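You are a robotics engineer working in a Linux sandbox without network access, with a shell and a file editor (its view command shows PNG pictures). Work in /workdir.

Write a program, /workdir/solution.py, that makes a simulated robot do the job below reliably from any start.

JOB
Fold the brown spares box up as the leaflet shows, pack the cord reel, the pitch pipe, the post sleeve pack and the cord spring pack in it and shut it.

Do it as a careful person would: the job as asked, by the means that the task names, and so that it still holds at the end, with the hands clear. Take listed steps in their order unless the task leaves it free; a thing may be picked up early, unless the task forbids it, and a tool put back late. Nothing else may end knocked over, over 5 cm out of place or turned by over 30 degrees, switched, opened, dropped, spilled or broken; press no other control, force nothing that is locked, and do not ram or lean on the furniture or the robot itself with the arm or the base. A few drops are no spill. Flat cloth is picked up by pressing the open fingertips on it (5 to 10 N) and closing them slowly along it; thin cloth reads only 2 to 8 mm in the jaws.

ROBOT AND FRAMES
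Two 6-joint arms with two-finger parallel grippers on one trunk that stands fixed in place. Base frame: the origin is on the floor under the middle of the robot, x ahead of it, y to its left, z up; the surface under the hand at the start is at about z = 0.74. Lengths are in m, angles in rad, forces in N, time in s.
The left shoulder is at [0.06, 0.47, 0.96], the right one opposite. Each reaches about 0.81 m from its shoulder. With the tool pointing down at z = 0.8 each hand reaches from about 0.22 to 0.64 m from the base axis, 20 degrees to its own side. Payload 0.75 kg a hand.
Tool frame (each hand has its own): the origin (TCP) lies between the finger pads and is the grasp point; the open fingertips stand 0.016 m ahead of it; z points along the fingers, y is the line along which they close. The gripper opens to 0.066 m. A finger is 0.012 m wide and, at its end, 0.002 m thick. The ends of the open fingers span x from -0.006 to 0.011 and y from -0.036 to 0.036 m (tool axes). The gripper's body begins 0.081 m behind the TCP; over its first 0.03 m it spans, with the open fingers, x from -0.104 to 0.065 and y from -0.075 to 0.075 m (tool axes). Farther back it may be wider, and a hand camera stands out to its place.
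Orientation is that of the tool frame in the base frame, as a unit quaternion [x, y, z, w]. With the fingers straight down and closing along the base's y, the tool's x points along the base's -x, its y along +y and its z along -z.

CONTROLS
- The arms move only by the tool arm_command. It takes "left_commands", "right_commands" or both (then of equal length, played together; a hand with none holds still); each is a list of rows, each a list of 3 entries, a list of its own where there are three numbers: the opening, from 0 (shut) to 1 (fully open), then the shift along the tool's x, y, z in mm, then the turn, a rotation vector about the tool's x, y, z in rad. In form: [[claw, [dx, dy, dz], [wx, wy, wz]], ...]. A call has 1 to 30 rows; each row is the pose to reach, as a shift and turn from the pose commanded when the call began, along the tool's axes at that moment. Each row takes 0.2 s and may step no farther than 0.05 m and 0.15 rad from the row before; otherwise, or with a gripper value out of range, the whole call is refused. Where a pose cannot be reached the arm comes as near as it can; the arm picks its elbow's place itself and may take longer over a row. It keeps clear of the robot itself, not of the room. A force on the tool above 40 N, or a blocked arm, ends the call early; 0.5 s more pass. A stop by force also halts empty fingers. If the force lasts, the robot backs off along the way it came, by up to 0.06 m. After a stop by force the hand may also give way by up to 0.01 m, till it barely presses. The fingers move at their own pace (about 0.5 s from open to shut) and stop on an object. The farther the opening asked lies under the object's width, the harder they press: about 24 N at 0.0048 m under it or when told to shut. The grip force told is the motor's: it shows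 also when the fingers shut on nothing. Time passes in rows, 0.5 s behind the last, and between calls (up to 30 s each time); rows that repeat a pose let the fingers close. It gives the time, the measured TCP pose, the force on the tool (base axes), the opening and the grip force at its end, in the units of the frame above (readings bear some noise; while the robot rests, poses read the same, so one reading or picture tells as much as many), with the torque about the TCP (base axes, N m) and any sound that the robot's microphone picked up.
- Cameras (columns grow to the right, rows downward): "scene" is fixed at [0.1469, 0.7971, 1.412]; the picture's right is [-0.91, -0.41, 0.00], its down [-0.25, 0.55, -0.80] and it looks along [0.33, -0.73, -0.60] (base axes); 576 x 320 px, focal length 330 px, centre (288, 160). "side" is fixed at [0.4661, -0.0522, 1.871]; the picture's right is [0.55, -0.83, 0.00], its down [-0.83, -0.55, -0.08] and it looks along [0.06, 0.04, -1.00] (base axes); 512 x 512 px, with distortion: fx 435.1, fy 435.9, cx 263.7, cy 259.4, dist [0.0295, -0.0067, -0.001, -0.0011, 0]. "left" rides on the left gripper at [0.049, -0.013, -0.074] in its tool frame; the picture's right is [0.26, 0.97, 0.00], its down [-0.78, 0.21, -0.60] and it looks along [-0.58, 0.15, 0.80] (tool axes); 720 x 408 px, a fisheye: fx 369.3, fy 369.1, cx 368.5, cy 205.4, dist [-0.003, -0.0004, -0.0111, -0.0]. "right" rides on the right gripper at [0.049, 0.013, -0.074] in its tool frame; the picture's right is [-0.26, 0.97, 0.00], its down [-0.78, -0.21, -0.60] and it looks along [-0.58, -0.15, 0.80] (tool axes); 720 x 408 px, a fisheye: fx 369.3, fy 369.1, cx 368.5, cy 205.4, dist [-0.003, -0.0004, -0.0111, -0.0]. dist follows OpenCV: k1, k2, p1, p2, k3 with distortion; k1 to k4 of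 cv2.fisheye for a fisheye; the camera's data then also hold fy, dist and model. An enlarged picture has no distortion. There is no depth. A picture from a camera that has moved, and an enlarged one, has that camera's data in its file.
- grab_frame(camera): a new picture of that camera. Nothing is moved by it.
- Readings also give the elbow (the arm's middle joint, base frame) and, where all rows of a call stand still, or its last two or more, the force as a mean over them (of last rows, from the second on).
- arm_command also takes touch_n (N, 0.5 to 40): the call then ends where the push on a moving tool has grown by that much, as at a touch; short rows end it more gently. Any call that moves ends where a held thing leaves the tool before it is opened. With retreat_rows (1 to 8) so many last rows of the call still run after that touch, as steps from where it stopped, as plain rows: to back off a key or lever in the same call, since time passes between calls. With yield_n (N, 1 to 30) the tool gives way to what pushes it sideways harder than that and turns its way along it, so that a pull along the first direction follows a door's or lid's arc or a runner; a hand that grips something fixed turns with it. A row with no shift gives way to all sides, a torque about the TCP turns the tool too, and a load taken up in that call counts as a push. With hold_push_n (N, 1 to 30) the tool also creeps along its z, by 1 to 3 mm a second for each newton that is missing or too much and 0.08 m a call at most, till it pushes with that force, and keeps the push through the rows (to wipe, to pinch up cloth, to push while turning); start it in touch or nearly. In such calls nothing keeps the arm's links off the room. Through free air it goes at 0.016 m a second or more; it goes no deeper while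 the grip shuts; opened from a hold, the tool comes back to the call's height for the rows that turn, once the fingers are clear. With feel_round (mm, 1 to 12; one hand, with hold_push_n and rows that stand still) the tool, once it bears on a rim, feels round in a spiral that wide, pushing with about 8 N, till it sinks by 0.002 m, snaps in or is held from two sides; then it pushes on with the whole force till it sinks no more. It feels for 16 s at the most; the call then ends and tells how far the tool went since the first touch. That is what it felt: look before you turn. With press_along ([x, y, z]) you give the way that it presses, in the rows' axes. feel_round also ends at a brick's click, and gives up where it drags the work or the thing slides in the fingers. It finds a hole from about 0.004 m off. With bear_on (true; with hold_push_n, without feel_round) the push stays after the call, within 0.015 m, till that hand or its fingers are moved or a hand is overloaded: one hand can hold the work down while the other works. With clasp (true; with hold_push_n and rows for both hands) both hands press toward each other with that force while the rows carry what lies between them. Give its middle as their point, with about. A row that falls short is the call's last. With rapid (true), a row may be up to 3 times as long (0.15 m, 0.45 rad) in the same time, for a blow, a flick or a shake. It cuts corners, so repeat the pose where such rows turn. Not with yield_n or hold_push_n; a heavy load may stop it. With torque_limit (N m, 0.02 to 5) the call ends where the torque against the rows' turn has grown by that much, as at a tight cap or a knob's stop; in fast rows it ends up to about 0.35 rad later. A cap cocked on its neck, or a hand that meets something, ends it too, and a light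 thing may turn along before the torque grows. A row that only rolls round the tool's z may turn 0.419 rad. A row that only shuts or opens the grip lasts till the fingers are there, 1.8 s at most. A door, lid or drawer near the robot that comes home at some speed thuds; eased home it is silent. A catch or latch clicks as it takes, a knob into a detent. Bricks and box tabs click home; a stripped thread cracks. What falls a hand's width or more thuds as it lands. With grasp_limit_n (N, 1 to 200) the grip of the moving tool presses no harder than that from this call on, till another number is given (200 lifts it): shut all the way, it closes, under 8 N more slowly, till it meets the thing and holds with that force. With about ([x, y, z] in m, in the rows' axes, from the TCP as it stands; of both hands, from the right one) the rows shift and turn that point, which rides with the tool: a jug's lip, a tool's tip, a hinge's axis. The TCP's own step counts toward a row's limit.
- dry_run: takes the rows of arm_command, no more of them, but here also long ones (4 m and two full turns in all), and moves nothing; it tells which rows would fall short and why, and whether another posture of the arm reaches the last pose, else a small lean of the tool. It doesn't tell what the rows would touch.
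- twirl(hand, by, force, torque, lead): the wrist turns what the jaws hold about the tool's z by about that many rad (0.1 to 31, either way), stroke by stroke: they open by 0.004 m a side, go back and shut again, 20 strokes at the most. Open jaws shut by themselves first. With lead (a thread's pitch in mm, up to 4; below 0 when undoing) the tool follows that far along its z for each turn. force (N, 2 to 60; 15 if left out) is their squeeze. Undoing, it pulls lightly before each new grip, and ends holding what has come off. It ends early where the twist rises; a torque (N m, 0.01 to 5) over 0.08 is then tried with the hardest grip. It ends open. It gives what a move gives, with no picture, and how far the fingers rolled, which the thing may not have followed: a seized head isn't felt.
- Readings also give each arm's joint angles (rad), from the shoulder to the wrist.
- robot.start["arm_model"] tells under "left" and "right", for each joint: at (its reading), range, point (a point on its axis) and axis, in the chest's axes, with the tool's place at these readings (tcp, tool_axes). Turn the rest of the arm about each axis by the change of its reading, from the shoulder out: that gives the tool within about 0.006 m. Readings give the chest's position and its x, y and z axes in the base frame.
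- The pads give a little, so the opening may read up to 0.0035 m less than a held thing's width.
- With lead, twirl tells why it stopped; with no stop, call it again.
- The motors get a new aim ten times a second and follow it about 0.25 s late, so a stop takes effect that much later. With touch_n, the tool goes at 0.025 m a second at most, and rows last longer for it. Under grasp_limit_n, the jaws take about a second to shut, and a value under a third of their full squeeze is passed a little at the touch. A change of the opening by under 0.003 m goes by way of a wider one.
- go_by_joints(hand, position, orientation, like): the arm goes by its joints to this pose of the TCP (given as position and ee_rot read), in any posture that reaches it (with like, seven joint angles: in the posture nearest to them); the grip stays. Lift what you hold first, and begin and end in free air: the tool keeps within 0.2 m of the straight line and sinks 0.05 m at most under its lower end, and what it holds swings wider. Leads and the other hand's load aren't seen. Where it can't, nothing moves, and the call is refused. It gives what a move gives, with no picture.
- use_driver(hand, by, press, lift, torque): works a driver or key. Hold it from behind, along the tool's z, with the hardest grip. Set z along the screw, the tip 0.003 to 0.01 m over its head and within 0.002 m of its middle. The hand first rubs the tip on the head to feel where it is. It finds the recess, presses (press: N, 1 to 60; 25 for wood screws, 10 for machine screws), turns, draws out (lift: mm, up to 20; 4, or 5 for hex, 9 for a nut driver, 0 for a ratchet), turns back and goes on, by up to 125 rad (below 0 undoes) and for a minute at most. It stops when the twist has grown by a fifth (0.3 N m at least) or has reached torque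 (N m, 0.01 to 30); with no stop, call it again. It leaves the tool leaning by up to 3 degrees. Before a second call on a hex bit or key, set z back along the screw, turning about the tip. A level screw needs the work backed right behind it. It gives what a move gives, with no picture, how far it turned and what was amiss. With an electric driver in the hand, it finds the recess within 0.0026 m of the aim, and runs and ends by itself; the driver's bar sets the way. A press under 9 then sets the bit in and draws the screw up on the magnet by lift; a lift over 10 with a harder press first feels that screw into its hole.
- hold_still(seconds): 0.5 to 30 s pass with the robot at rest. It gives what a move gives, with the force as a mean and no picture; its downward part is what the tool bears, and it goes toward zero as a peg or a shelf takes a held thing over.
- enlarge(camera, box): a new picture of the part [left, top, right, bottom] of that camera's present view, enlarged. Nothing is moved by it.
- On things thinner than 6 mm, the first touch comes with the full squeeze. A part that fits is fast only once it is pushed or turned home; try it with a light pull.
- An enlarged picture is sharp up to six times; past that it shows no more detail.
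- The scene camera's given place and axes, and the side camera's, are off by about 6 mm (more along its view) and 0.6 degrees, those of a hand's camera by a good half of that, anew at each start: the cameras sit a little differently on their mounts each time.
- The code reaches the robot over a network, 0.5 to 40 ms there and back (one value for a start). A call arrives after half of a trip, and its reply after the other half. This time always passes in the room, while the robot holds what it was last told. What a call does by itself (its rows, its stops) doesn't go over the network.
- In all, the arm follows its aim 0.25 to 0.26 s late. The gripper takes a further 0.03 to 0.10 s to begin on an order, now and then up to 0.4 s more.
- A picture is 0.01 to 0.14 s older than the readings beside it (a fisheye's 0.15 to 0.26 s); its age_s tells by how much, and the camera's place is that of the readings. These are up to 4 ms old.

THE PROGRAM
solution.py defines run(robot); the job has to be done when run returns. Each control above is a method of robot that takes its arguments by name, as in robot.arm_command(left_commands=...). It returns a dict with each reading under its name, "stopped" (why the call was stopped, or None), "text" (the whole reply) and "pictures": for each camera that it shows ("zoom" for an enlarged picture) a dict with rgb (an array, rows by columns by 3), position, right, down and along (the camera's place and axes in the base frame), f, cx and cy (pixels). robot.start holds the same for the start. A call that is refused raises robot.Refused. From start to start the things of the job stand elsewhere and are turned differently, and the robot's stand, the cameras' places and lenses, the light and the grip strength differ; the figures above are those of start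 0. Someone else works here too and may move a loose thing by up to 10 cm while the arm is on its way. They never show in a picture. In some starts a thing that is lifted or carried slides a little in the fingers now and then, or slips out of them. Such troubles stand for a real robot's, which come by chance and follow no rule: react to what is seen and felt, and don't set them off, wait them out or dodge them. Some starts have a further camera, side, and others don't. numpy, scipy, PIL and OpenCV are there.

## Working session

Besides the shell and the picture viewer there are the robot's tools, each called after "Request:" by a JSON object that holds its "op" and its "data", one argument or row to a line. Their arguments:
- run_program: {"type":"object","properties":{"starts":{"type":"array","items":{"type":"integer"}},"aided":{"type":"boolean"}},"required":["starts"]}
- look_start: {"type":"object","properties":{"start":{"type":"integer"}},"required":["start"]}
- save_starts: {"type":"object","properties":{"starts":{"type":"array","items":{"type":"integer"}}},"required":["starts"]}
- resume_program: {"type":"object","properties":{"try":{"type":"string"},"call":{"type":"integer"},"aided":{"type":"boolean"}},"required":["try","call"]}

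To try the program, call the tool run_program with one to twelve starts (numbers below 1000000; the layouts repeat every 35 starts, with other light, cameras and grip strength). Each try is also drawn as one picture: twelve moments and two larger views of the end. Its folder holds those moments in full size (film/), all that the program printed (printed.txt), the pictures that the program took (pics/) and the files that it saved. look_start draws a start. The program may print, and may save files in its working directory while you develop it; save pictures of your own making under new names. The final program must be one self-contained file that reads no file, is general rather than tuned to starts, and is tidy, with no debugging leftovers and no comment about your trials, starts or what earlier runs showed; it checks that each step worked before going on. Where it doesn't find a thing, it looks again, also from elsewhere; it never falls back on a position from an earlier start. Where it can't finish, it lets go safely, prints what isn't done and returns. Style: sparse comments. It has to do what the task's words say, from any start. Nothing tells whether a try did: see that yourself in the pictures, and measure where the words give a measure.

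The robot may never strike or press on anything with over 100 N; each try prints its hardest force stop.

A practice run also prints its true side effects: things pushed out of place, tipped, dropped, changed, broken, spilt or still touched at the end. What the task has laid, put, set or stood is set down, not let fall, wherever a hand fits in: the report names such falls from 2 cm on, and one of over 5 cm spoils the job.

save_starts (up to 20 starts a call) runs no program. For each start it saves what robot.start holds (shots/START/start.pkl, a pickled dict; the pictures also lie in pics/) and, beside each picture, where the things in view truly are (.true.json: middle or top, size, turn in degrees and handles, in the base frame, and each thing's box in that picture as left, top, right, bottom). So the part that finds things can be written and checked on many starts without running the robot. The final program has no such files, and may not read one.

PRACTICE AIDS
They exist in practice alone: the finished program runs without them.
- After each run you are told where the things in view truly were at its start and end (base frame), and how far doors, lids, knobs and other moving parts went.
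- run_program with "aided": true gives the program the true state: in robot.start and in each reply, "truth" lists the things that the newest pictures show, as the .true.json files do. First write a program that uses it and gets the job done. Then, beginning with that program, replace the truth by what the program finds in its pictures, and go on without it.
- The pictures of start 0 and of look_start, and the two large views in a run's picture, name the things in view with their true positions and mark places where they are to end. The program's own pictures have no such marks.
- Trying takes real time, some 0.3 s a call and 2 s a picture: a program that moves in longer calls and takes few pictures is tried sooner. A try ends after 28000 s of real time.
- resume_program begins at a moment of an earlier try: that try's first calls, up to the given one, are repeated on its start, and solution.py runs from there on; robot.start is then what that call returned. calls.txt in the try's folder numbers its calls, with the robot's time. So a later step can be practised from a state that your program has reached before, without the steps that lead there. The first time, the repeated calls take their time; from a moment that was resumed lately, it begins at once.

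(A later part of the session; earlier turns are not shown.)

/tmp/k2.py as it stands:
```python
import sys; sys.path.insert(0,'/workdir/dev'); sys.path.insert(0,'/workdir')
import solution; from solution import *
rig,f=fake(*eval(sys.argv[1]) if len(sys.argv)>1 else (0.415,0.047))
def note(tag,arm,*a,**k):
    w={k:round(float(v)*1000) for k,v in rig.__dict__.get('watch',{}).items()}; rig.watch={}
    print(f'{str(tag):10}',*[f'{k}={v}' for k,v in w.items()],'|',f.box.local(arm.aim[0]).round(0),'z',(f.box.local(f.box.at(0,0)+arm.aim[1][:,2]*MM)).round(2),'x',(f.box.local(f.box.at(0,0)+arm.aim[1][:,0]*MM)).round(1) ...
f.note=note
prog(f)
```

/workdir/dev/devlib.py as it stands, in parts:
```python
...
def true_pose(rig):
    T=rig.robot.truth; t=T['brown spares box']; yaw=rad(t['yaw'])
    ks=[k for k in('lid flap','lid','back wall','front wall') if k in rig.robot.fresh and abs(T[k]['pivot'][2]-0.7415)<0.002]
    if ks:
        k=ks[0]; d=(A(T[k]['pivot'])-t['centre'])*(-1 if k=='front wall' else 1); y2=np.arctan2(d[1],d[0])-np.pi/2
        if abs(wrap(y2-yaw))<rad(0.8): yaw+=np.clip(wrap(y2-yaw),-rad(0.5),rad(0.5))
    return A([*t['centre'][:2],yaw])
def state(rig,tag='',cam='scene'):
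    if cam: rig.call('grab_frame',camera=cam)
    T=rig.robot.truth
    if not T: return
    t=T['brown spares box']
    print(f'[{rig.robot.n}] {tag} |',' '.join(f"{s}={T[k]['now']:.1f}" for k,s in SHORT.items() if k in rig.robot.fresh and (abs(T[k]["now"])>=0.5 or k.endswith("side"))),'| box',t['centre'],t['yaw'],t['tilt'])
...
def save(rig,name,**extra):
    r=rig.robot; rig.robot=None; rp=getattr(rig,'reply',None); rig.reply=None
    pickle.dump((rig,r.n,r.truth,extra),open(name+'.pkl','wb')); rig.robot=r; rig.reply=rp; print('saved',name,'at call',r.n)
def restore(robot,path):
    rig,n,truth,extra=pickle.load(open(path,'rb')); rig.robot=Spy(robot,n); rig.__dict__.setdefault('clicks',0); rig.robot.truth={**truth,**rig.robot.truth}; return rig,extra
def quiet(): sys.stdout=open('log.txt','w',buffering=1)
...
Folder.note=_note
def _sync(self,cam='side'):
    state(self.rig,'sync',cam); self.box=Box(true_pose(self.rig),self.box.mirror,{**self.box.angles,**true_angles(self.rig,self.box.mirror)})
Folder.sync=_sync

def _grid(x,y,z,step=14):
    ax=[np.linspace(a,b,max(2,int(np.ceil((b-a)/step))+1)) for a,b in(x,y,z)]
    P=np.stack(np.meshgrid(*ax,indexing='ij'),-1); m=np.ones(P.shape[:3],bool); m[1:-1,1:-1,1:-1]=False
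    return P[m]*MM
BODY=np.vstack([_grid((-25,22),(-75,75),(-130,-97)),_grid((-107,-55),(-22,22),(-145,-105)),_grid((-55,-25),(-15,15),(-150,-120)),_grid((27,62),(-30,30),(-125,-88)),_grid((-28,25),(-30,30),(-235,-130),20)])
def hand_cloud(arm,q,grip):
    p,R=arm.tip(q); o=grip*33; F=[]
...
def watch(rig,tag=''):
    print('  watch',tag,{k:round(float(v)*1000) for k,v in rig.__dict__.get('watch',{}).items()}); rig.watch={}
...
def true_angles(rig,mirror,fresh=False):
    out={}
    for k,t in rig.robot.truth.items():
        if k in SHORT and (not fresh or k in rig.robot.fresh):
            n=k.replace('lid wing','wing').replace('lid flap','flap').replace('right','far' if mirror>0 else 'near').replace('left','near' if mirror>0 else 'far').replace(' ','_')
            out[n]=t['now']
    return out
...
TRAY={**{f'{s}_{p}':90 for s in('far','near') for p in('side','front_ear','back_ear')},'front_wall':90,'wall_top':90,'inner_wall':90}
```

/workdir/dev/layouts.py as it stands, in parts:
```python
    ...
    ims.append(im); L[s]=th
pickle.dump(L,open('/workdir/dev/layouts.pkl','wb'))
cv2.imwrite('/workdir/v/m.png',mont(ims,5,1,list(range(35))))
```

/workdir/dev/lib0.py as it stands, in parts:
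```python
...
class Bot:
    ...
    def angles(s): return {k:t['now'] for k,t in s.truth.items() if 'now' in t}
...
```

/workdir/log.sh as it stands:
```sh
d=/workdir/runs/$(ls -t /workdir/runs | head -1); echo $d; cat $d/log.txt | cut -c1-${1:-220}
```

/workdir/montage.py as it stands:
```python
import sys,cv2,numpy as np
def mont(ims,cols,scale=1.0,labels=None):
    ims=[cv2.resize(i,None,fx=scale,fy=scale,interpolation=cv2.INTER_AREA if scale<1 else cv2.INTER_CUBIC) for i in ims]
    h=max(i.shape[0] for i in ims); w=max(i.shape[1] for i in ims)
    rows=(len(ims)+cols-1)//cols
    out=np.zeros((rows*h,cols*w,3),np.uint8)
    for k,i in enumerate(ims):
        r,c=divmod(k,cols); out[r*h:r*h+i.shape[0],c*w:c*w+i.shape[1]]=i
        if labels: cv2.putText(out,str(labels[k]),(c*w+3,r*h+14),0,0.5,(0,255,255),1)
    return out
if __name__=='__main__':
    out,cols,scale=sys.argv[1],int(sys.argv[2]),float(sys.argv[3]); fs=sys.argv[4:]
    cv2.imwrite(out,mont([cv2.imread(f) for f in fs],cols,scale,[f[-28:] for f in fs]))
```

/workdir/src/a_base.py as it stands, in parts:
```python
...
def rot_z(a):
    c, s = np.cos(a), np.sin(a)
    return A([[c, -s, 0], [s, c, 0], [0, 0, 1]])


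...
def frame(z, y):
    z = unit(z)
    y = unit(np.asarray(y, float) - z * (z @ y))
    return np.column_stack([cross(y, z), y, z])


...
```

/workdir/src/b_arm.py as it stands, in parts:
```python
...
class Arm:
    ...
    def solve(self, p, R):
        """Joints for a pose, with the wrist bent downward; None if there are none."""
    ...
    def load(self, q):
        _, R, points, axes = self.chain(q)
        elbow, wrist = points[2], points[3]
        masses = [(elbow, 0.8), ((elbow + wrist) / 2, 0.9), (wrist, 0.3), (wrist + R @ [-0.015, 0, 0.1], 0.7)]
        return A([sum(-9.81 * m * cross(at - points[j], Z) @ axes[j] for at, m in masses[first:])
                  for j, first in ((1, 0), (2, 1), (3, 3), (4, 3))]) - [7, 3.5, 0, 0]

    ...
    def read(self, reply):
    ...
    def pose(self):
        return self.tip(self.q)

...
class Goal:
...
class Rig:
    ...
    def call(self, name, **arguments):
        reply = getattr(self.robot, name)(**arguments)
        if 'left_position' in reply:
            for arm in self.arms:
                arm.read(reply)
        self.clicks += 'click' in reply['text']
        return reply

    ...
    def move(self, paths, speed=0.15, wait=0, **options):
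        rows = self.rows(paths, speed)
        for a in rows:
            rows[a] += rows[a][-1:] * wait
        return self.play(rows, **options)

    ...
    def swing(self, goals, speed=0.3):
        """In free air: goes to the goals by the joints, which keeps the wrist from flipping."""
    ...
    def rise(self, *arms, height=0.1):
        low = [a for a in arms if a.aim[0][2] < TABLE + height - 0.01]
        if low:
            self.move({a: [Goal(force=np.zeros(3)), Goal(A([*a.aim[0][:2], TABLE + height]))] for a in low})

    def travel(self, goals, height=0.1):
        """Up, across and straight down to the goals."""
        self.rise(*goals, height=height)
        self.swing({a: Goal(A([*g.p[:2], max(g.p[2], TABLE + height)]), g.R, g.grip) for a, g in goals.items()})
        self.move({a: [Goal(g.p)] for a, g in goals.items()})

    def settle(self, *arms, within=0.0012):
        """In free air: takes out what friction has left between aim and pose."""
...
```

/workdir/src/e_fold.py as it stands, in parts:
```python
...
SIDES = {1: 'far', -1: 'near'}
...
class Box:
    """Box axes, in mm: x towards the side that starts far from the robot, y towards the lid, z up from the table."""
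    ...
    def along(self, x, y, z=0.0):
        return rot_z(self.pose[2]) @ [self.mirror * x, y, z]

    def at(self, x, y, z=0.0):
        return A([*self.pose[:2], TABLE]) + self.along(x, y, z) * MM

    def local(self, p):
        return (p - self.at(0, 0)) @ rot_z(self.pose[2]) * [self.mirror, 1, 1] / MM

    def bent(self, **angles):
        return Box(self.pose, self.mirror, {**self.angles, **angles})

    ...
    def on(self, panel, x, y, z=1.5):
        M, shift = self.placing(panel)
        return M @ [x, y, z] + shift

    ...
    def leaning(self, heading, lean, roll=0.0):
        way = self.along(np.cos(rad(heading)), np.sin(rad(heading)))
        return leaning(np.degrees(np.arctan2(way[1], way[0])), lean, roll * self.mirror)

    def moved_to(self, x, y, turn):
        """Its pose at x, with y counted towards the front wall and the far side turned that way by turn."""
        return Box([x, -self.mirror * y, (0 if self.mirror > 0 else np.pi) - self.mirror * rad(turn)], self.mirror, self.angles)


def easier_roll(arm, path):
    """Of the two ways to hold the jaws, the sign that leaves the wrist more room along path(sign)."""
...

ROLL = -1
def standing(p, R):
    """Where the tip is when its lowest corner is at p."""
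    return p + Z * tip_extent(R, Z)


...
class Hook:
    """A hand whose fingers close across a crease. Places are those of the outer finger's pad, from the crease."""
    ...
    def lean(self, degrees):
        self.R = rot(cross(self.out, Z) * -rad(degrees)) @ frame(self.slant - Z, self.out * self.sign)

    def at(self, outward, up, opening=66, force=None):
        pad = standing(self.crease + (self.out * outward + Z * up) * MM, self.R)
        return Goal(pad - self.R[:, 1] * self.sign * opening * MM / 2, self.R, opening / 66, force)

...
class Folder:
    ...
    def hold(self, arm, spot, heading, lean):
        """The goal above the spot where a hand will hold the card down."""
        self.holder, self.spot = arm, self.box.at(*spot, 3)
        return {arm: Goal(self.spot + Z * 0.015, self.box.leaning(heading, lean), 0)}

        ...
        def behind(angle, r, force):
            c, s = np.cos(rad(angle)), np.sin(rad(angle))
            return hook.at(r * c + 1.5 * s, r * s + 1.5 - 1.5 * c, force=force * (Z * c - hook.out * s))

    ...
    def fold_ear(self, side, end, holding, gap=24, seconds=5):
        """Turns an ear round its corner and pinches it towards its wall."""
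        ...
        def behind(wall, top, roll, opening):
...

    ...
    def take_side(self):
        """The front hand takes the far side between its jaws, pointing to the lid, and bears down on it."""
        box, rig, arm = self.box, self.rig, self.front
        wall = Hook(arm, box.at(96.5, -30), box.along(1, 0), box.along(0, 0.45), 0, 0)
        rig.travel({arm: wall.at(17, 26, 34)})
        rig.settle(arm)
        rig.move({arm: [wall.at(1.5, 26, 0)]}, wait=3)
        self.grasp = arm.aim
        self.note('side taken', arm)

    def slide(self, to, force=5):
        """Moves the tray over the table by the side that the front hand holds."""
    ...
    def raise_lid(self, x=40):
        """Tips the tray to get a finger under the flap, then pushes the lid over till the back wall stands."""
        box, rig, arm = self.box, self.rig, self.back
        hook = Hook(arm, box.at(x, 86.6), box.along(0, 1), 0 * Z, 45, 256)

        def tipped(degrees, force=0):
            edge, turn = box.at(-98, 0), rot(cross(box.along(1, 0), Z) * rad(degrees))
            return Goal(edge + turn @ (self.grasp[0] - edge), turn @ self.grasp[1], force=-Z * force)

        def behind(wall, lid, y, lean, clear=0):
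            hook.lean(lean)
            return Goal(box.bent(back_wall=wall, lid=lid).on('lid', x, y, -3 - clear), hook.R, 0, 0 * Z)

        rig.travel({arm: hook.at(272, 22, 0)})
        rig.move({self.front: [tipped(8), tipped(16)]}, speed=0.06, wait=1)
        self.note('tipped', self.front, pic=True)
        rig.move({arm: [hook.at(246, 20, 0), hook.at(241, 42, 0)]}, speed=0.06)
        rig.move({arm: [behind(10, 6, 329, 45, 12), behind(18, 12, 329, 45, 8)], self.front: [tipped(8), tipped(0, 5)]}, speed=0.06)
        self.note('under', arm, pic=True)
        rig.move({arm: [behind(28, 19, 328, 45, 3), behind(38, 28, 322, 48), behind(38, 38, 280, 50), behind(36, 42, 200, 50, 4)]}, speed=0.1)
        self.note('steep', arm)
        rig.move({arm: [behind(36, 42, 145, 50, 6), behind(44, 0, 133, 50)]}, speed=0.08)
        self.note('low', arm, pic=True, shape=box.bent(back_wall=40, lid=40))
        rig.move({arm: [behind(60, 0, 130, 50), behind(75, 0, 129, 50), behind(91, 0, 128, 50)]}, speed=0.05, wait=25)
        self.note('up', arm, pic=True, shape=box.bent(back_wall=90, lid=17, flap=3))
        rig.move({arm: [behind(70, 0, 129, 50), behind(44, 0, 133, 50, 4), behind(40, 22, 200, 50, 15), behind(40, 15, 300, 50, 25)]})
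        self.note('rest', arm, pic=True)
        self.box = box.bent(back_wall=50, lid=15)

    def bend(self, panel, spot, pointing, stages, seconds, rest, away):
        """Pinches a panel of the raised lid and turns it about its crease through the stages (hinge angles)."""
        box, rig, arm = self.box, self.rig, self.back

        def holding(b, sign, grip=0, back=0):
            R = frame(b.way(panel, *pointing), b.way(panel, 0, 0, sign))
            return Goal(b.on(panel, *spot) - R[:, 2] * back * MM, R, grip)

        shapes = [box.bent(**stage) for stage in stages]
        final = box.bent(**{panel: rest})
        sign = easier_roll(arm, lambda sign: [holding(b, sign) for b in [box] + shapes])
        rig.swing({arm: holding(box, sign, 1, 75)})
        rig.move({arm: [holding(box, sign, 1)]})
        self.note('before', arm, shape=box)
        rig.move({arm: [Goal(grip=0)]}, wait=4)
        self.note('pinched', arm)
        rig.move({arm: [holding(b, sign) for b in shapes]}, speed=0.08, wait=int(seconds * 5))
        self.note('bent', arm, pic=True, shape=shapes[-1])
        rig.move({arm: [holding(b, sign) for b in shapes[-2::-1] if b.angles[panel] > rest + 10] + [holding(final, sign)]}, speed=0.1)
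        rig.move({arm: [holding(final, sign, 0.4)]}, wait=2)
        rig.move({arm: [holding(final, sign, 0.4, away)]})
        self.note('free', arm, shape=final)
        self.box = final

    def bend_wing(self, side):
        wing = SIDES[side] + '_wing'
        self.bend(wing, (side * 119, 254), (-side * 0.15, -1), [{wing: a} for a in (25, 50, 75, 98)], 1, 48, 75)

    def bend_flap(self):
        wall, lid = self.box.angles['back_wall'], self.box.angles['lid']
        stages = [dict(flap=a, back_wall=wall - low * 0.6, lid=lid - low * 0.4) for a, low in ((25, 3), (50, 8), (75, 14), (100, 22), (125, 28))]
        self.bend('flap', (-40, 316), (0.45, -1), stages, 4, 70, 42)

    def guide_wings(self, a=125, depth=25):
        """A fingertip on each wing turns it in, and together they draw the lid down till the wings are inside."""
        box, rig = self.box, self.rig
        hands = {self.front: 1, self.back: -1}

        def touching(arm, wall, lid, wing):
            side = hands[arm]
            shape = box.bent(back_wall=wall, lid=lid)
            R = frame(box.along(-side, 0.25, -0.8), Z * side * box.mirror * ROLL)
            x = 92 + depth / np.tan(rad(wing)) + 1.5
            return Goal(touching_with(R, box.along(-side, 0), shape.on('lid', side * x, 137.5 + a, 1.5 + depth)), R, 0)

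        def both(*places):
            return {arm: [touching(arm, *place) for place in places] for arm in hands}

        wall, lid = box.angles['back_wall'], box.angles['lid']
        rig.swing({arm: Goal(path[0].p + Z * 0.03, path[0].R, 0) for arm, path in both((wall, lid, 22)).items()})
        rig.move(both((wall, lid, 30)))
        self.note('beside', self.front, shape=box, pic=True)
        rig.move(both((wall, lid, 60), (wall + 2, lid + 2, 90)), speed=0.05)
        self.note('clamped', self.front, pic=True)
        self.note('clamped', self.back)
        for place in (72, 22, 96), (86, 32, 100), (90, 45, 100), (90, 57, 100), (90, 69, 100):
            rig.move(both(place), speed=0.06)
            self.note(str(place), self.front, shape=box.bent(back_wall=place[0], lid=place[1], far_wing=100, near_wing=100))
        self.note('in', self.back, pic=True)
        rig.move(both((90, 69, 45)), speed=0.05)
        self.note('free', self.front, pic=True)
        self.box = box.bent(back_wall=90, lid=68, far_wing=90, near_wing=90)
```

```bash
cd /workdir && python3 - <<'E'
s=open('src/e_fold.py').read()
s=s.replace("ROLL = -1\n","").replace(" * box.mirror * ROLL)"," * box.mirror)")
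s+='''
    def tuck_flap(self):
        """One jaw draws the lid down while the other turns the flap in; the second hand backs the box."""
        box, rig, arm = self.box, self.rig, self.front
        hook = Hook(arm, box.at(0, -86.6), box.along(0, -1), box.along(-0.25, 0), 20, 0)

        def astride(lid, flap, up=0, force=0):
            shape = box.bent(back_wall=90, lid=lid, flap=flap)
            inner, outer = box.local(shape.on('lid', 0, 268, 0)), box.local(shape.on('flap', 0, 324, 0))
            _, across, down = inner - outer
            hook.lean(np.degrees(np.arctan2(down, across)))
            return hook.at(-86.6 - outer[1], outer[2] + up, np.hypot(across, down), -hook.out * force)

        R = frame(box.along(0.55, -0.1, -1), box.along(0, 1))
        sign = easier_roll(self.back, lambda sign: [Goal(box.at(0, 94, 44), R * [sign, sign, 1])])
        rig.travel({self.back: Goal(box.at(-10, 106, 44), R * [sign, sign, 1], 0), arm: astride(71, 35, 30)}, height=0.15)
        rig.settle(*rig.arms)
        rig.move({self.back: [Goal(box.at(-10, 94, 44))], arm: [astride(71, 35)]}, speed=0.04)
        self.note('astride', arm, pic=True)
        rig.move({arm: [astride(71, 70, 0, 1), astride(71, 92, 0, 2), astride(71, 112, 0, 3)]}, speed=0.04, wait=2)
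        self.note('turned', arm, pic=True)
        self.note('stop', self.back)
        rig.move({arm: [astride(76, 112, 0, 3), astride(80, 110, 0, 3)]}, speed=0.03, wait=2)
        self.note('entered', arm, pic=True)
        rig.move({arm: [astride(81, 50)]}, speed=0.04)
        rig.move({arm: [astride(81, 50, 25)], self.back: [Goal(box.at(-10, 106, 44))]}, speed=0.06)
        self.note('free', arm, pic=True)
        rig.rise(*rig.arms, height=0.12)

    def press_lid(self):
        box, rig, arm = self.box, self.rig, self.front
        top = box.at(0, -58, 53.9)
        hook = Hook(arm, top, box.along(1, 0), box.along(0, 0.2), 0, 0)
        rig.travel({arm: Goal(top + Z * 0.04, hook.R, 0.6)})
        rig.settle(arm)
        rig.move({arm: [Goal(standing(top, hook.R), force=-Z * 3)]}, speed=0.03, wait=40)
        self.note('pressed', arm)
        rig.rise(arm)
'''
open('src/e_fold.py','w').write(s)
open('src/f_pack.py','w').write('''# ---------------------------------------------------------------- packing

class Item:
    def __init__(self, name, size, round):
        self.name, self.size, self.round = name, A(size) * MM, round
        self.p, self.yaw = None, 0.0


class Packer:
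    def __init__(self, rig):
        self.rig = rig

    def put(self, item, box, slot):
        rig = self.rig
        arm = rig.left if item.p[1] > 0 else rig.right
        side = np.sign(arm.side * box.along(1, 0)[1])
        to = box.at(side * 43, slot * 34, 3)
        across = box.along(1, 0) if item.round else box.along(0, 1)
        down = frame(-Z, across)
        down = min((down, down * [-1, -1, 1]), key=lambda R: abs(arm.solve(to, R)[5]) if arm.solve(to, R) is not None else 9)
        way = item.p - arm.shoulder
        up = leaning(np.degrees(np.arctan2(way[1], way[0])), 0) if item.round else frame(-Z, rot_z(item.yaw)[:, 1])
        up = min((up, up * [-1, -1, 1]), key=lambda R: abs(arm.solve(item.p, R)[5]) if arm.solve(item.p, R) is not None else 9)
        low = Z * 0.006
        rig.travel({arm: Goal(item.p + Z * 0.035, up, 1)}, height=0.12)
        rig.settle(arm)
        rig.go(arm, item.p + low, speed=0.06)
        rig.go(arm, grip=0, wait=4)
        print('grip', item.name, arm.width)
        rig.go(arm, item.p + low + Z * 0.065, speed=0.1, carrying=True)
        rig.move({arm: [Goal(to + low + Z * 0.062, down)]}, carrying=True)
        rig.settle(arm)
        rig.go(arm, to + low, force=-Z, speed=0.06, carrying=True, wait=1)
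        print('down', arm.width, box.local(arm.pose[0]))
        rig.go(arm, grip=(item.size[1] + 0.008) / FULL_OPEN, force=0 * Z, wait=3)
        rig.rise(arm, height=0.12)
''')
s=open('dev/devlib.py').read()
s+='''
ITEMS=[('cord reel',(50,50,22),True),('pitch pipe',(53,53,18),True),('post sleeve pack',(70,42,20),False),('cord spring pack',(62,36,18),False)]
def true_items(T):
    out=[]
    for n,sz,r in ITEMS:
        i=Item(n,sz,r); i.p=A([*T[n]['centre'][:2],TABLE]); i.yaw=rad(T[n]['yaw']); out.append(i)
    return out
def park_arm(rig,*arms):
    rig.rise(*arms,height=0.15); rig.swing({a:Goal(A([0.32,0.33*a.side,0.93]),leaning(-25*a.side,0)) for a in arms})
'''
open('dev/devlib.py','w').write(s)
E
cat > solution.py <<'E'
import sys; sys.path.insert(0,'/workdir/dev')
from devlib import *
def prog(f):
    rig=f.rig; real=hasattr(rig.robot,'note')
    f.box=f.box.bent(**TRAY)
    f.fold_ear(-1,1,f.hold(f.front,(0,-15),90,22)); rig.rise(*rig.arms); f.sync(); watch(rig)
    f.take_side(); f.slide(f.box.moved_to(0.405,0.047,0),0); f.sync()
    if real: save(rig,'c',box=f.box,grasp=f.grasp)
    f.raise_lid(); f.slide(f.box.moved_to(0.385,0.02,-10)); f.sync(); watch(rig)
    f.bend_wing(1); f.sync(); f.bend_wing(-1); f.sync(); f.bend_flap(); f.sync(); watch(rig)
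    if real: save(rig,'b',box=f.box,grasp=f.grasp)
    rig.swing({f.back:Goal(A([0.3,0.33*f.back.side,0.95]),leaning(0,0))}); f.note('park',f.back)
    f.slide(f.box.moved_to(0.39,0,90)); f.note('turned',f.front,shape=f.box); f.sync()
    rig.go(f.front,grip=0.45,force=0*Z,wait=3); rig.rise(f.front,height=0.15); f.sync(); f.note('up',f.front,shape=f.box)
    park_arm(rig,f.front); f.sync('scene')
    T=rig.robot.truth if real else pickle.load(open('/workdir/dev/layouts.pkl','rb'))[5]
    for k,i in enumerate(true_items(T)):
        Packer(rig).put(i,f.box,(1,-1)[k%2]); f.note(i.name,rig.arms[k//2],shape=f.box)
        if k%2: park_arm(rig,rig.arms[k//2])
    f.sync()
    if real: save(rig,'a',box=f.box)
    else: f.guide_wings(); f.tuck_flap(); f.press_lid()
def run(robot):
    quiet(); rig,ex_=restore(robot,'/workdir/runs/051_start5/a.pkl')
    f=Folder(rig,Box(ex_['box']))
    prog(f)
E
python3 /tmp/k2.py "(0.432,0.067,6)" 2>&1 | cut -c1-230 | tail -n +29
```

```text
grip cord reel 0.0
down 0.0 [45.9332 29.2691 -2.1352]
cord reel  hands=9000 plat=100 -foot=-480 body z=94 elbow=84 q4=52 | [ 43.  34. 120.] z [ 0. -0. -1.] x [ 0. -1.  0.] q [-0.9  0.9  0.8  0.   1.4 -0.9] left:flap 19 right:near_wing 267
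grip pitch pipe 0.0
down 0.0 [ 46.6747 -38.4656  -1.1672]
pitch pipe hands=9000 plat=114 -foot=-598 body z=94 elbow=91 q4=95 | [ 43. -34. 120.] z [ 0. -0. -1.] x [-0. -1.  0.] q [-1.   0.7  1.2  0.   1.3 -1. ] left:flap 86 right:near_wing 267
grip post sleeve pack 0.0
down 0.0 [-45.9558  29.2743  -2.1425]
post sleeve pack hands=9000 plat=60 -foot=-451 body z=94 elbow=84 q4=52 | [-43.  34. 120.] z [-0.  0. -1.] x [-1.  0.  0.] q [ 0.9  0.9  0.8 -0.   1.5 -0.7] left:far_wing 227 right:flap 50
grip cord spring pack 0.0
down 0.0 [-46.6976 -38.452   -1.1736]
cord spring pack hands=9000 plat=102 -foot=-421 body z=94 elbow=96 q4=65 | [-43. -34. 120.] z [ 0. -0. -1.] x [-1.  0.  0.] q [ 1.   0.7  1.2  0.   1.3 -0.6] left:far_wing 227 right:wall_top 108
beside     hands=9000 plat=152 -foot=-531 body z=163 elbow=112 q4=82 | [139. 155. 163.] z [-0.77  0.19 -0.61] x [-0.2 -1.   0. ] q [-0.4  0.6  1.5 -1.1  0.8  0.1] left:far_wing 45 right:near_wing 44
clamped    hands=9000 plat=292 -foot=-531 body z=163 elbow=144 q4=76 | [ 96. 145. 166.] z [-0.77  0.19 -0.61] x [-0.2 -1.   0. ] q [-0.4  0.6  1.5 -1.1  0.8  0. ] 
clamped    | [-96. 145. 166.] z [ 0.77  0.19 -0.61] x [ 0.2 -1.   0. ] q [ 0.4  0.6  1.5  1.1  0.8 -0. ] 
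(72, 22, 96) hands=9000 plat=230 -foot=-507 body z=167 elbow=151 q4=65 | [ 93.  74. 172.] z [-0.77  0.19 -0.61] x [-0.2 -1.   0. ] q [-0.5  0.4  1.8 -1.2  0.6  0.1] left:far_wing 27 right:lid 26
(86, 32, 100) hands=9000 plat=168 -foot=-438 body z=150 elbow=180 q4=55 | [ 91.  15. 150.] z [-0.77  0.19 -0.61] x [-0.2 -1.   0. ] q [-0.6  0.3  2.  -1.5  0.6  0.4] left:far_wing 21 right:near_wing 21
(90, 45, 100) hands=9000 plat=129 -foot=-393 body z=122 elbow=202 q4=52 | [ 91. -14. 122.] z [-0.77  0.19 -0.61] x [-0.2 -1.   0. ] q [-0.7  0.3  2.1 -1.7  0.5  0.6] left:far_wing 20 right:lid 19
(90, 57, 100) hands=9000 plat=108 -foot=-380 body z=99 elbow=212 q4=52 | [ 91. -26.  98.] z [-0.77  0.19 -0.61] x [-0.2 -1.   0. ] q [-0.7  0.4  2.1 -1.9  0.5  0.8] left:far_wing 16 right:lid 16
(90, 69, 100) hands=9000 plat=94 -foot=-383 body z=73 elbow=216 q4=54 | [ 91. -33.  73.] z [-0.77  0.19 -0.61] x [-0.2 -1.   0. ] q [-0.7  0.4  2.2 -2.   0.6  1. ] left:far_wing 16 right:lid 16
in         | [-91. -33.  73.] z [ 0.77  0.19 -0.61] x [ 0.2 -1.   0. ] q [ 0.7  0.4  2.2  2.   0.6 -1. ] 
free       hands=9000 plat=94 -foot=-383 body z=73 elbow=219 q4=57 | [121. -33.  73.] z [-0.77  0.19 -0.61] x [-0.2 -1.   0. ] q [-0.6  0.4  2.2 -2.   0.6  1. ] 
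astride    hands=22 plat=94 -foot=-529 body z=73 elbow=63 q4=54 | [  0. -63. 100.] z [-0.24 -0.07 -0.97] x [ 1.  -0.  -0.2] q [-1.   0.6  1.3 -0.2  1.   0.7] 
turned     hands=53 plat=71 -foot=-517 body z=89 elbow=135 q4=64 | [ -0. -52.  91.] z [-0.24  0.4  -0.88] x [ 1.   0.1 -0.2] q [-1.1  0.6  1.6  0.5  0.6  0.2] 
stop       | [-10.  94.  44.] z [ 0.48 -0.09 -0.87] x [-0.9  0.  -0.5] q [ 0.7  1.   0.9  0.5  1.  -1.1] 
entered    hands=75 plat=41 -foot=-517 body z=89 elbow=160 q4=58 | [ -0. -56.  69.] z [-0.24  0.53 -0.81] x [ 1.   0.1 -0.2] q [-1.2  0.6  1.7  0.8  0.6 -0.2] 
free       hands=66 plat=46 -foot=-529 body z=89 elbow=79 q4=58 | [ -0. -68.  96.] z [-0.24  0.2  -0.95] x [ 1.   0.  -0.2] q [-1.1  0.6  1.5  0.1  0.8  0.5] 
pressed    hands=19 plat=82 -foot=-529 body z=89 elbow=71 q4=77 | [  0. -58.  55.] z [-0.    0.2  -0.98] x [-0.  -1.  -0.2] q [-1.1  0.8  1.2  0.2  1.1 -1.2] 
```

```bash
cd /workdir && sed -i 's/R = frame(box.along(0.55, -0.1, -1), box.along(0, 1))/R = frame(box.along(0.8, -0.05, -1), box.along(0, 1))/; s/box.at(-10, 106, 44)/box.at(-20, 106, 44)/g; s/box.at(-10, 94, 44)/box.at(-20, 94.5, 44)/g' src/e_fold.py && sed -i 's/f.tuck_flap(); f.press_lid()/f.tuck_flap(); park_arm(rig,f.back); f.press_lid()/' solution.py && python3 /tmp/k2.py "(0.432,0.067,6)" 2>&1 | cut -c1-230 | tail -n 7
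```

```text
free       hands=9000 plat=94 -foot=-383 body z=73 elbow=219 q4=57 | [121. -33.  73.] z [-0.77  0.19 -0.61] x [-0.2 -1.   0. ] q [-0.6  0.4  2.2 -2.   0.6  1. ] 
astride    hands=33 plat=94 -foot=-528 body z=73 elbow=102 q4=54 | [  0. -63. 100.] z [-0.24 -0.07 -0.97] x [ 1.  -0.  -0.2] q [-1.   0.6  1.3 -0.2  1.   0.7] 
turned     hands=63 plat=71 -foot=-517 body z=73 elbow=135 q4=64 | [ -0. -52.  91.] z [-0.24  0.4  -0.88] x [ 1.   0.1 -0.2] q [-1.1  0.6  1.6  0.5  0.6  0.2] 
stop       | [-20.  95.  44.] z [ 0.62 -0.04 -0.78] x [-0.8  0.  -0.6] q [ 0.6  0.9  1.2  0.8  0.8 -1.4] 
entered    hands=85 plat=41 -foot=-517 body z=73 elbow=160 q4=58 | [ -0. -56.  69.] z [-0.24  0.53 -0.81] x [ 1.   0.1 -0.2] q [-1.2  0.6  1.7  0.8  0.6 -0.2] 
free       hands=77 plat=46 -foot=-528 body z=73 elbow=109 q4=58 | [ -0. -68.  96.] z [-0.24  0.2  -0.95] x [ 1.   0.  -0.2] q [-1.1  0.6  1.5  0.1  0.8  0.5] 
pressed    hands=80 plat=82 -foot=-528 body z=73 elbow=102 q4=77 | [  0. -58.  55.] z [-0.    0.2  -0.98] x [-0.  -1.  -0.2] q [-1.1  0.8  1.2  0.2  1.1 -1.2] 
```

Request:
{"op": "resume_program", "data": {
  "try": "051_start5",
  "call": 249,
  "aided": true
}}

```text
start 5: the program crashed; ended at 373 s after 46 calls; force stops 0; side effects: spares box left dust is still touched; spares box left side is still touched; picture: runs/053_start5/film.png
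truly, at the start (base frame, m): brown spares box middle [0.419, 0.119, 0.741], turned -172.0 degrees; cord reel middle [0.348, 0.378, 0.751], turned 176.0 degrees; brown spares box inside top [0.419, 0.117, 0.743], turned -172.0 degrees; pitch pipe middle [0.539, 0.362, 0.749], turned -23.0 degrees; post sleeve pack middle [0.317, -0.304, 0.75], turned -81.0 degrees; cord spring pack middle [0.388, -0.306, 0.749], turned -107.0 degrees; brown spares box right lid wing middle [0.34, -0.117, 0.741], turned to 0.0 degrees (shut 90.0, open 0.0); brown spares box right back ear middle [0.314, -0.009, 0.741], turned to 0.0 degrees (shut 90.0, open 0.0); brown spares box lid middle [0.45, -0.098, 0.741], turned to 0.0 degrees (shut 90.0, open 0.0); brown spares box back wall middle [0.435, 0.008, 0.741], turned to -0.0 degrees (shut 90.0, open 0.0); brown spares box front wall middle [0.403, 0.23, 0.741], turned to -0.0 degrees (shut 90.0, open 0.0); brown spares box wall top middle [0.398, 0.259, 0.741], turned to -0.0 degrees (shut 90.0, open 0.0); brown spares box right front ear middle [0.282, 0.213, 0.741], turned to -0.0 degrees (shut 90.0, open 0.0); brown spares box inner wall middle [0.394, 0.287, 0.741], turned to -0.0 degrees (shut 90.0, open 0.0); brown spares box lid flap middle [0.465, -0.199, 0.741], turned to 0.0 degrees (shut 90.0, open 0.0); brown spares box right side middle [0.298, 0.102, 0.741], turned to 0.0 degrees (shut 90.0, open 0.0)
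truly, at the end (base frame, m): brown spares box middle [0.387, 0.021, 0.741], turned 169.0 degrees; cord reel middle [0.348, 0.378, 0.751], turned 176.0 degrees; brown spares box inside top [0.386, 0.02, 0.743], turned 169.0 degrees; pitch pipe middle [0.539, 0.362, 0.749], turned -23.0 degrees; post sleeve pack middle [0.301, -0.305, 0.75], turned -68.0 degrees; cord spring pack middle [0.391, -0.332, 0.749], turned -91.0 degrees; brown spares box left side middle [0.482, 0.003, 0.767], turned to 90.0 degrees (shut 90.0, open 0.0); brown spares box left lid wing middle [0.465, -0.17, 0.838], turned to 0.3 degrees (shut 90.0, open 0.0); brown spares box lid flap middle [0.346, -0.196, 0.925], turned to 0.8 degrees (shut 90.0, open 0.0); brown spares box inner wall middle [0.401, 0.1, 0.767], turned to 85.4 degrees (shut 90.0, open 0.0); brown spares box wall top middle [0.402, 0.103, 0.792], turned to 93.8 degrees (shut 90.0, open 0.0); brown spares box front wall middle [0.403, 0.107, 0.767], turned to 89.5 degrees (shut 90.0, open 0.0); brown spares box left back ear middle [0.438, -0.074, 0.767], turned to 88.2 degrees (shut 90.0, open 0.0); brown spares box lid middle [0.355, -0.148, 0.835], turned to 35.9 degrees (shut 90.0, open 0.0); brown spares box back wall middle [0.367, -0.087, 0.752], turned to 25.4 degrees (shut 90.0, open 0.0); brown spares box right side middle [0.292, 0.039, 0.767], turned to 90.5 degrees (shut 90.0, open 0.0)
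truly, parts that move: brown spares box right lid wing turns from 90 (shut) to 0 (open) degrees: 0 at the start, 0 to 0.3 on the way, 0.3 at the end; brown spares box right back ear turns from 90 (shut) to 0 (open) degrees: 0 at the start, 0 to 147.1 on the way, 87.9 at the end; brown spares box lid turns from 90 (shut) to 0 (open) degrees: 0 at the start, 0 to 68.2 on the way, 35.9 at the end; brown spares box back wall turns from 90 (shut) to 0 (open) degrees: -0 at the start, -0.4 to 54.9 on the way, 25.4 at the end; brown spares box front wall turns from 90 (shut) to 0 (open) degrees: -0 at the start, -0 to 89.5 on the way, 89.5 at the end; brown spares box wall top turns from 90 (shut) to 0 (open) degrees: -0 at the start, -0 to 94 on the way, 93.8 at the end; brown spares box right front ear turns from 90 (shut) to 0 (open) degrees: -0 at the start, -0 to 89.6 on the way, 89.6 at the end; brown spares box inner wall turns from 90 (shut) to 0 (open) degrees: -0 at the start, -0 to 85.4 on the way, 85.4 at the end
Traceback (most recent call last):
  File "solution.py", line 26, in run
    prog(f)
    ~~~~^^^
  File "solution.py", line 10, in prog
    f.bend_wing(1); f.sync(); f.bend_wing(-1); f.sync(); f.bend_flap(); f.sync(); watch(rig)
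    ~~~~~~~~~~~^^^
  File "<string>", line 873, in bend_wing
  File "<string>", line 858, in bend
  File "<string>", line 295, in swing
devlib.Failed: the right hand does not reach [ 0.494 -0.114  0.974]
```

```bash
cd /workdir && ./log.sh | sed 's/LS=90.. //; s/LFE=89.6 //; s/FW=89.5 WT=93.. IW=85.. //' | tail -n +5
```

```text
[263] sync | RS=91.5 RFE=89.6 RBE=85.4 LBE=88.2 | box [0.44, 0.081, 0.741] 174.0 0
  watch  {'hands': 41, 'plat': 46, '-foot': -476, 'body z': 27, 'elbow': 140, 'q4': 34}
  side taken: p [ 95.9 -30.8  23.1] err [-2.1 -0.8 -5.4] F [-9. -4.  1.] w 2.0 N 23 [270]  | RBE=85.3 LBE=88.2 | box [0.44, 0.081, 0.743] 173.0 0
[272] sync | RS=91.5 RFE=89.6 RBE=85.3 LBE=88.2 | box [0.403, 0.048, 0.742] 180.0 0
saved c at call 272
  tipped: p [ 82.  -30.3  77.2] err [-2.5 -1.3 -4.7] F [ 8.  6. -4.] w 2.0 N 23 [277]  | RFE=89.6 LBE=88.2 | box [0.398, 0.047, 0.773] 180.0 15
  under: p [ 38.9 307.3  99.9] err [-1.1  0.2 -2.2] F [-2.  1. -6.] w 0.0 N 18 [281]  | RFE=89.6 LBE=88.2 LID=13.2 FL=2.6 | box [0.403, 0.052, 0.742] 178.0 0
  steep: p [ 37.5 148.9  89.6] err [-2.5 -0.2 -1.2] F [-7.  6.  3.] w 0.0 N 18 [283]  | LBE=88.2 BW=11.7 LID=67.0 FL=1.2 | box [0.403, 0.052, 0.742] 179.0 0
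  low: p [ 41.5 129.3  27.3] err [ 1.5  6.2 -3.2] F [-8. 12.  3.] w 0.0 N 18 [286]  | RBE=85.4 LBE=88.2 BW=19.9 LID=61.2 | box [0.405, 0.056, 0.742] 178.0 0
  up: p [49.3 95.8 49.6] err [9.3 5.5 6.6] F [-4. 13. 11.] w 0.0 N 18 [290]  | RBE=87.9 LBE=88.2 BW=54.9 LID=66.2 | box [0.412, 0.064, 0.741] 177.0 0
  rest: p [ 39.6 241.5 148.8] err [-0.4 -1.5 -1.6] F [ 8. -3. -3.] w 0.0 N 18 [293]  | RFE=89.6 LBE=88.2 LID=32.2 FL=0.8 | box [0.407, 0.055, 0.741] 178.0 0
[295] sync | RFE=89.6 LBE=88.2 LID=35.9 FL=0.8 | box [0.387, 0.021, 0.741] 169.0 0
  watch  {'hands': 92, 'plat': 101, '-foot': -573, 'body z': 33, 'elbow': 89, 'q4': 47}
```

```bash
cd /workdir && python3 montage.py v/m.png 3 0.8 $(ls runs/053_start5/pics/*_zoom.png | tail -5)
```

```text
(no output)
```

View /workdir/v/m.png

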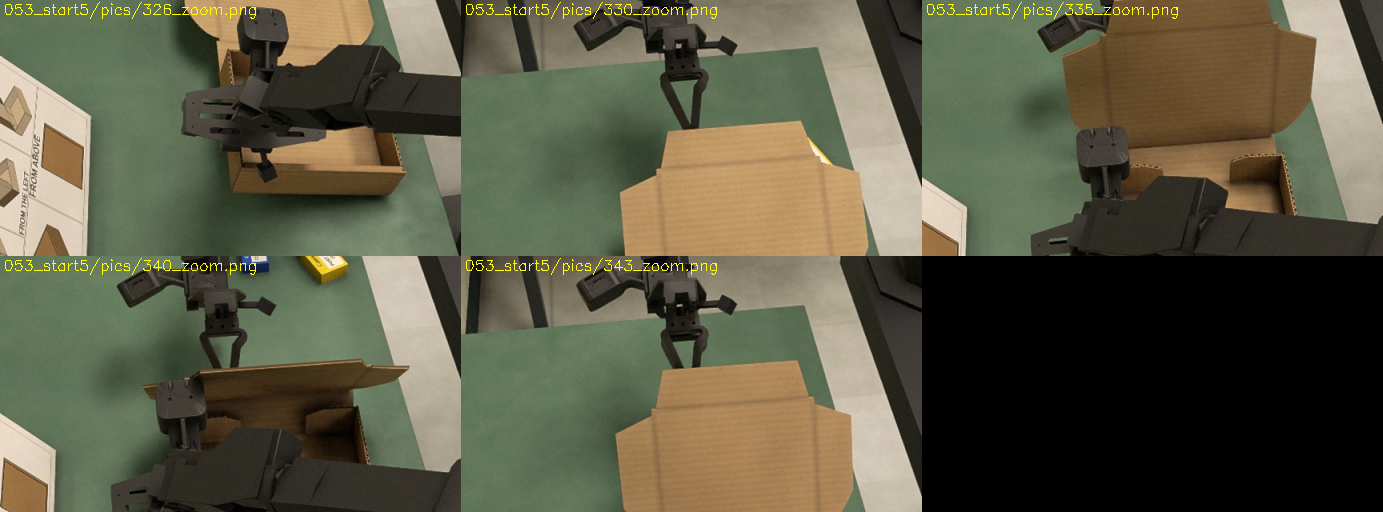

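```bash
cd /workdir
python3 - <<'E'
s=open('src/e_fold.py').read()
a=s.index("        rig.move({arm: [behind(28, 19, 328, 45, 3)")
b=s.index("    def bend(self")
s=s[:a]+'''        stages = [behind(28, 19, 326, 45, 3), behind(40, 29, 324, 48), behind(51, 38, 325, 52), behind(61, 46, 327, 55)]
        rig.move({arm: stages}, speed=0.1, wait=30)
        self.note('steep', arm, shape=box.bent(back_wall=61, lid=46))
        rig.move({arm: stages[-2::-1] + [behind(20, 14, 326, 45), behind(20, 14, 365, 45)]})
        self.note('rest', arm, pic=True, shape=box.bent(back_wall=26, lid=21))
        rig.move({arm: [hook.at(235, 20, 0), hook.at(60, 18, 0)]}, speed=0.1)
        self.note('low', arm, pic=True, shape=box.bent(back_wall=40, lid=35))
        rig.move({arm: [behind(48, 0, 120, 45), behind(62, 0, 125, 45), behind(77, 0, 127, 45), behind(91, 0, 128, 45)]}, speed=0.05, wait=30)
        self.note('up', arm, pic=True, shape=box.bent(back_wall=90, lid=27, flap=3))
        rig.move({arm: [behind(70, 0, 127, 45), hook.at(45, 28, 0), hook.at(130, 40, 0), hook.at(170, 150, 0)]})
        self.note('rest', arm, pic=True, shape=box.bent(back_wall=52, lid=25))
        self.box = box.bent(back_wall=52, lid=25)

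'''+s[b:]
a=s.index("        final = box.bent(**{panel: rest})")
b=s.index("    def guide_wings")
s=s[:a]+'''        sign = easier_roll(arm, lambda sign: [holding(b, sign) for b in [box] + shapes])
        rig.swing({arm: holding(box, sign, 1, 75)})
        rig.move({arm: [holding(box, sign, 1)]})
        self.note('before', arm, shape=box)
        rig.move({arm: [Goal(grip=0)]}, wait=4)
        self.note('pinched', arm)
        rig.move({arm: [holding(b, sign) for b in shapes]}, speed=0.08, wait=int(seconds * 5))
        self.note('bent', arm, pic=True, shape=shapes[-1])
        self.box = box.bent(**{panel: rest})
        back = [holding(b, sign) for b in shapes[-2::-1] if b.angles[panel] > rest + 10]
        eased = holding(self.box.bent(lid=box.angles['lid'] - slack), sign)
        rig.move({arm: back + [eased]}, speed=0.1)
        rig.move({arm: [Goal(grip=0.5)]}, wait=2)
        rig.move({arm: [Goal(holding(self.box, sign, back=back_off).p) for back_off in (0, away)]})
        self.note('free', arm, shape=self.box)

    def bend_wing(self, side):
        wing = SIDES[side] + '_wing'
        self.bend(wing, (side * 119, 254), (-side * 0.15, -1), [{wing: a} for a in (25, 50, 75, 98)], 1, 48, 75)

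    def bend_flap(self):
        wall, lid = self.box.angles['back_wall'], self.box.angles['lid']
        stages = [dict(flap=a, back_wall=wall - low * 0.5, lid=lid - low * 0.5) for a, low in ((25, 6), (50, 16), (75, 27), (95, 36), (115, 44))]
        self.bend('flap', (-40, 316), (0.5, -1), stages, 4, 65, 42, 20)

'''+s[b:]
s=s.replace("stages, seconds, rest, away):","stages, seconds, rest, away, slack=0):")
s=s.replace("box.at(96.5, -30), box.along(1, 0), box.along(0, 0.45)","box.at(96.5, -42), box.along(1, 0), box.along(0, 0.5)")
open('src/e_fold.py','w').write(s)
s=open('dev/devlib.py').read()
s=s.replace("""    state(self.rig,'sync',cam); self.box""","""    for c in ('left','right','scene'): self.rig.call('grab_frame',camera=c) if 'back wall' not in self.rig.robot.fresh or c=='left' else 0
    state(self.rig,'sync',cam); self.box""") if 0 else s
s=s.replace("""def _sync(self,cam='side'):
    state(self.rig,'sync',cam); self.box=Box(true_pose(self.rig),self.box.mirror,{**self.box.angles,**true_angles(self.rig,self.box.mirror)})""","""def _sync(self,cam='side'):
    state(self.rig,'sync',cam); ang=true_angles(self.rig,self.box.mirror,True); T=self.rig.robot.truth; fr=self.rig.robot.fresh
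    box=Box(true_pose(self.rig),self.box.mirror,{**self.box.angles,**ang})
    for k,n in(('lid flap','flap'),('lid','lid'),('left lid wing','lid'),('right lid wing','lid')):
        if k in fr and not('back wall' in fr and 'lid' in fr) and box.angles.get('lid',0)>3:
            if k=='lid': y,z=box.local(A(T[k]['pivot']))[1:]; box=box.bent(back_wall=np.degrees(np.arctan2(z-1.5,y-86.6)))
            elif k=='lid flap' and 'lid' not in fr:
                P=A(T[k]['pivot']); r=least_squares(lambda a:(box.bent(back_wall=a[0],lid=a[1]).on('lid',0,300.5)-P)*1000,[box.angles['back_wall'],box.angles['lid']]).x
                box=box.bent(back_wall=r[0],lid=r[1])
    self.box=box; print('     model',{k:round(box.angles.get(k,0),1) for k in('back_wall','lid','flap','far_wing','near_wing')})""")
open('dev/devlib.py','w').write(s)
E
sed -i 's/moved_to(0.385,0.02,-10)/moved_to(0.385,0.005,-10)/' solution.py
python3 /tmp/k2.py "(0.432,0.067,6)" 2>&1 | cut -c1-230 | tail -n +5 | head -28
```

```text
side taken hands=9000 plat=135 -foot=-546 body z=80 elbow=123 q4=82 | [ 98. -42.  29.] z [-0.    0.45 -0.89] x [ 0.  -0.9 -0.4] q [-0.5  0.8  1.3 -0.5  0.8  1.3] 
tipped     hands=9000 plat=135 -foot=-543 body z=39 elbow=122 q4=53 | [ 83. -42.  82.] z [ 0.25  0.45 -0.86] x [ 0.1 -0.9 -0.4] q [-0.7  0.6  1.5 -0.4  0.5  1.3] 
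under      hands=9000 plat=203 -foot=-530 body z=37 elbow=122 q4=59 | [ 40. 307. 102.] z [-0.   -0.71 -0.71] x [-1.  0.  0.] q [ 0.1  0.4  1.9  1.   1.  -0.5] 
steep      hands=79 plat=213 -foot=-530 body z=80 elbow=142 q4=87 | [ 40.  60. 229.] z [-0.   -0.82 -0.57] x [-1.  0.  0.] q [0.6 0.5 1.4 1.1 0.9 0. ] left:wall_top 6 right:flap 40
rest       hands=98 plat=214 -foot=-530 body z=80 elbow=148 q4=89 | [ 40. 326. 142.] z [-0.   -0.71 -0.71] x [-1.  0.  0.] q [ 0.1  0.3  1.9  0.9  1.  -0.5] left:wall_top 6 right:flap 70
low        hands=9000 plat=203 -foot=-530 body z=35 elbow=168 q4=71 | [ 40. 147.  19.] z [-0.   -0.71 -0.71] x [-1.  0.  0.] q [ 0.5  0.8  1.7  1.3  0.7 -0.5] left:wall_top 6 right:lid 8
up         hands=100 plat=203 -foot=-530 body z=36 elbow=153 q4=68 | [40. 90. 43.] z [-0.   -0.71 -0.71] x [-1.  0.  0.] q [ 0.6  0.8  1.5  1.2  0.7 -0.3] left:wall_top 6 right:lid 32
rest       hands=9000 plat=203 -foot=-530 body z=45 elbow=157 q4=69 | [ 40. 257. 151.] z [-0.   -0.71 -0.71] x [-1.  0.  0.] q [ 0.3  0.4  1.8  1.   1.  -0.3] left:wall_top 6 right:flap 113
  watch  {'hands': 9000, 'plat': 226, '-foot': -530, 'body z': 80, 'elbow': 93, 'q4': 89}
before     hands=9000 plat=226 -foot=-526 body z=80 elbow=102 q4=104 | [119. 144. 155.] z [-0.15 -0.22 -0.96] x [-1.   0.   0.1] q [0.5 0.6 1.2 0.3 1.3 0.6] left:wall_top 6 right:flap 10
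pinched    hands=9000 plat=226 -foot=-526 body z=80 elbow=119 q4=132 | [119. 144. 155.] z [-0.15 -0.22 -0.96] x [-1.   0.   0.1] q [0.5 0.6 1.2 0.3 1.3 0.6] 
bent       hands=74 plat=226 -foot=-526 body z=80 elbow=106 q4=129 | [ 88. 118. 161.] z [ 0.02 -0.08 -1.  ] x [ 0.1  1.  -0.1] q [ 0.7  0.6  1.2  0.   1.3 -0.8] left:wall_top 6 right:flap 5
free       hands=74 plat=226 -foot=-526 body z=80 elbow=84 q4=131 | [118. 133. 234.] z [-0.1  -0.12 -0.99] x [-0.7  0.7 -0. ] q [ 0.6  0.6  0.8  0.2  1.6 -0.1] left:wall_top 6 right:flap 47
before     hands=9000 plat=74 -foot=-526 body z=80 elbow=92 q4=79 | [-119.  144.  155.] z [ 0.15 -0.22 -0.96] x [1.  0.  0.1] q [ 1.1  0.1  2.  -0.1  0.8 -1.7] left:wall_top 6 right:flap 10
pinched    hands=9000 plat=83 -foot=-526 body z=80 elbow=202 q4=79 | [-119.  144.  155.] z [ 0.15 -0.22 -0.96] x [1.  0.  0.1] q [ 1.1  0.1  2.  -0.1  0.8 -1.7] 
bent       hands=9000 plat=84 -foot=-526 body z=80 elbow=167 q4=82 | [-88. 118. 161.] z [-0.02 -0.08 -1.  ] x [-0.1  1.  -0.1] q [ 1.   0.3  1.7  0.1  1.1 -0.3] left:wall_top 6 right:flap 4
free       hands=9000 plat=85 -foot=-526 body z=80 elbow=168 q4=99 | [-118.  133.  234.] z [ 0.1  -0.12 -0.99] x [ 0.7  0.7 -0. ] q [ 1.1  0.1  1.7 -0.1  1.2 -1. ] left:wall_top 6 right:flap 48
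before     hands=9000 plat=141 -foot=-526 body z=80 elbow=171 q4=88 | [-40. 158. 216.] z [ 0.45 -0.2  -0.87] x [-0.9 -0.1 -0.4] q [ 1.1  0.   2.  -0.5  0.9  1.6] left:wall_top 6 right:flap 36
pinched    hands=9000 plat=170 -foot=-526 body z=80 elbow=196 q4=88 | [-40. 158. 216.] z [ 0.45 -0.2  -0.87] x [-0.9 -0.1 -0.4] q [ 1.1  0.   2.  -0.5  0.9  1.6] 
bent       hands=9000 plat=50 -foot=-526 body z=80 elbow=168 q4=100 | [-40. 254. 124.] z [ 0.45  0.76 -0.47] x [-0.9  0.4 -0.2] q [ 1.2  0.6  1.7 -0.7  1.7  1.3] left:wall_top 6 right:flap 3
free       hands=9000 plat=64 -foot=-526 body z=80 elbow=106 q4=159 | [-59. 113. 233.] z [ 0.45  0.47 -0.76] x [-0.9  0.2 -0.4] q [ 1.2  0.6  1.1 -0.6  1.9  1.2] left:wall_top 6 right:flap 45
  watch  {}
park       hands=9000 plat=163 -foot=-526 body z=80 elbow=117 q4=123 | [-26. 345. 210.] z [-0.  0. -1.] x [-1.   0.2  0. ] q [ 0.5 -0.2  2.1  0.   1.2  0.5] 
turned     hands=9000 plat=60 -foot=-517 body z=80 elbow=107 q4=31 | [ 98. -42.  29.] z [-0.    0.45 -0.89] x [-0.  -0.9 -0.4] q [-1.1  0.6  1.8  0.7  0.7 -1.6] left:wall_top 6 right:near_wing 250
up         hands=9000 plat=60 -foot=-339 body z=80 elbow=172 q4=66 | [ 98. -42. 150.] z [-0.    0.45 -0.89] x [-0.  -0.9 -0.4] q [-1.1  0.3  1.7  0.5  0.9 -1.4] left:wall_top 125 right:near_wing 250
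grip cord reel 0.0
down 0.0 [45.9332 29.2691 -2.1352]
cord reel  hands=9000 plat=100 -foot=-480 body z=94 elbow=84 q4=52 | [ 43.  34. 120.] z [ 0. -0. -1.] x [ 0. -1.  0.] q [-0.9  0.9  0.8  0.   1.4 -0.9] left:flap 3 right:near_wing 250
```

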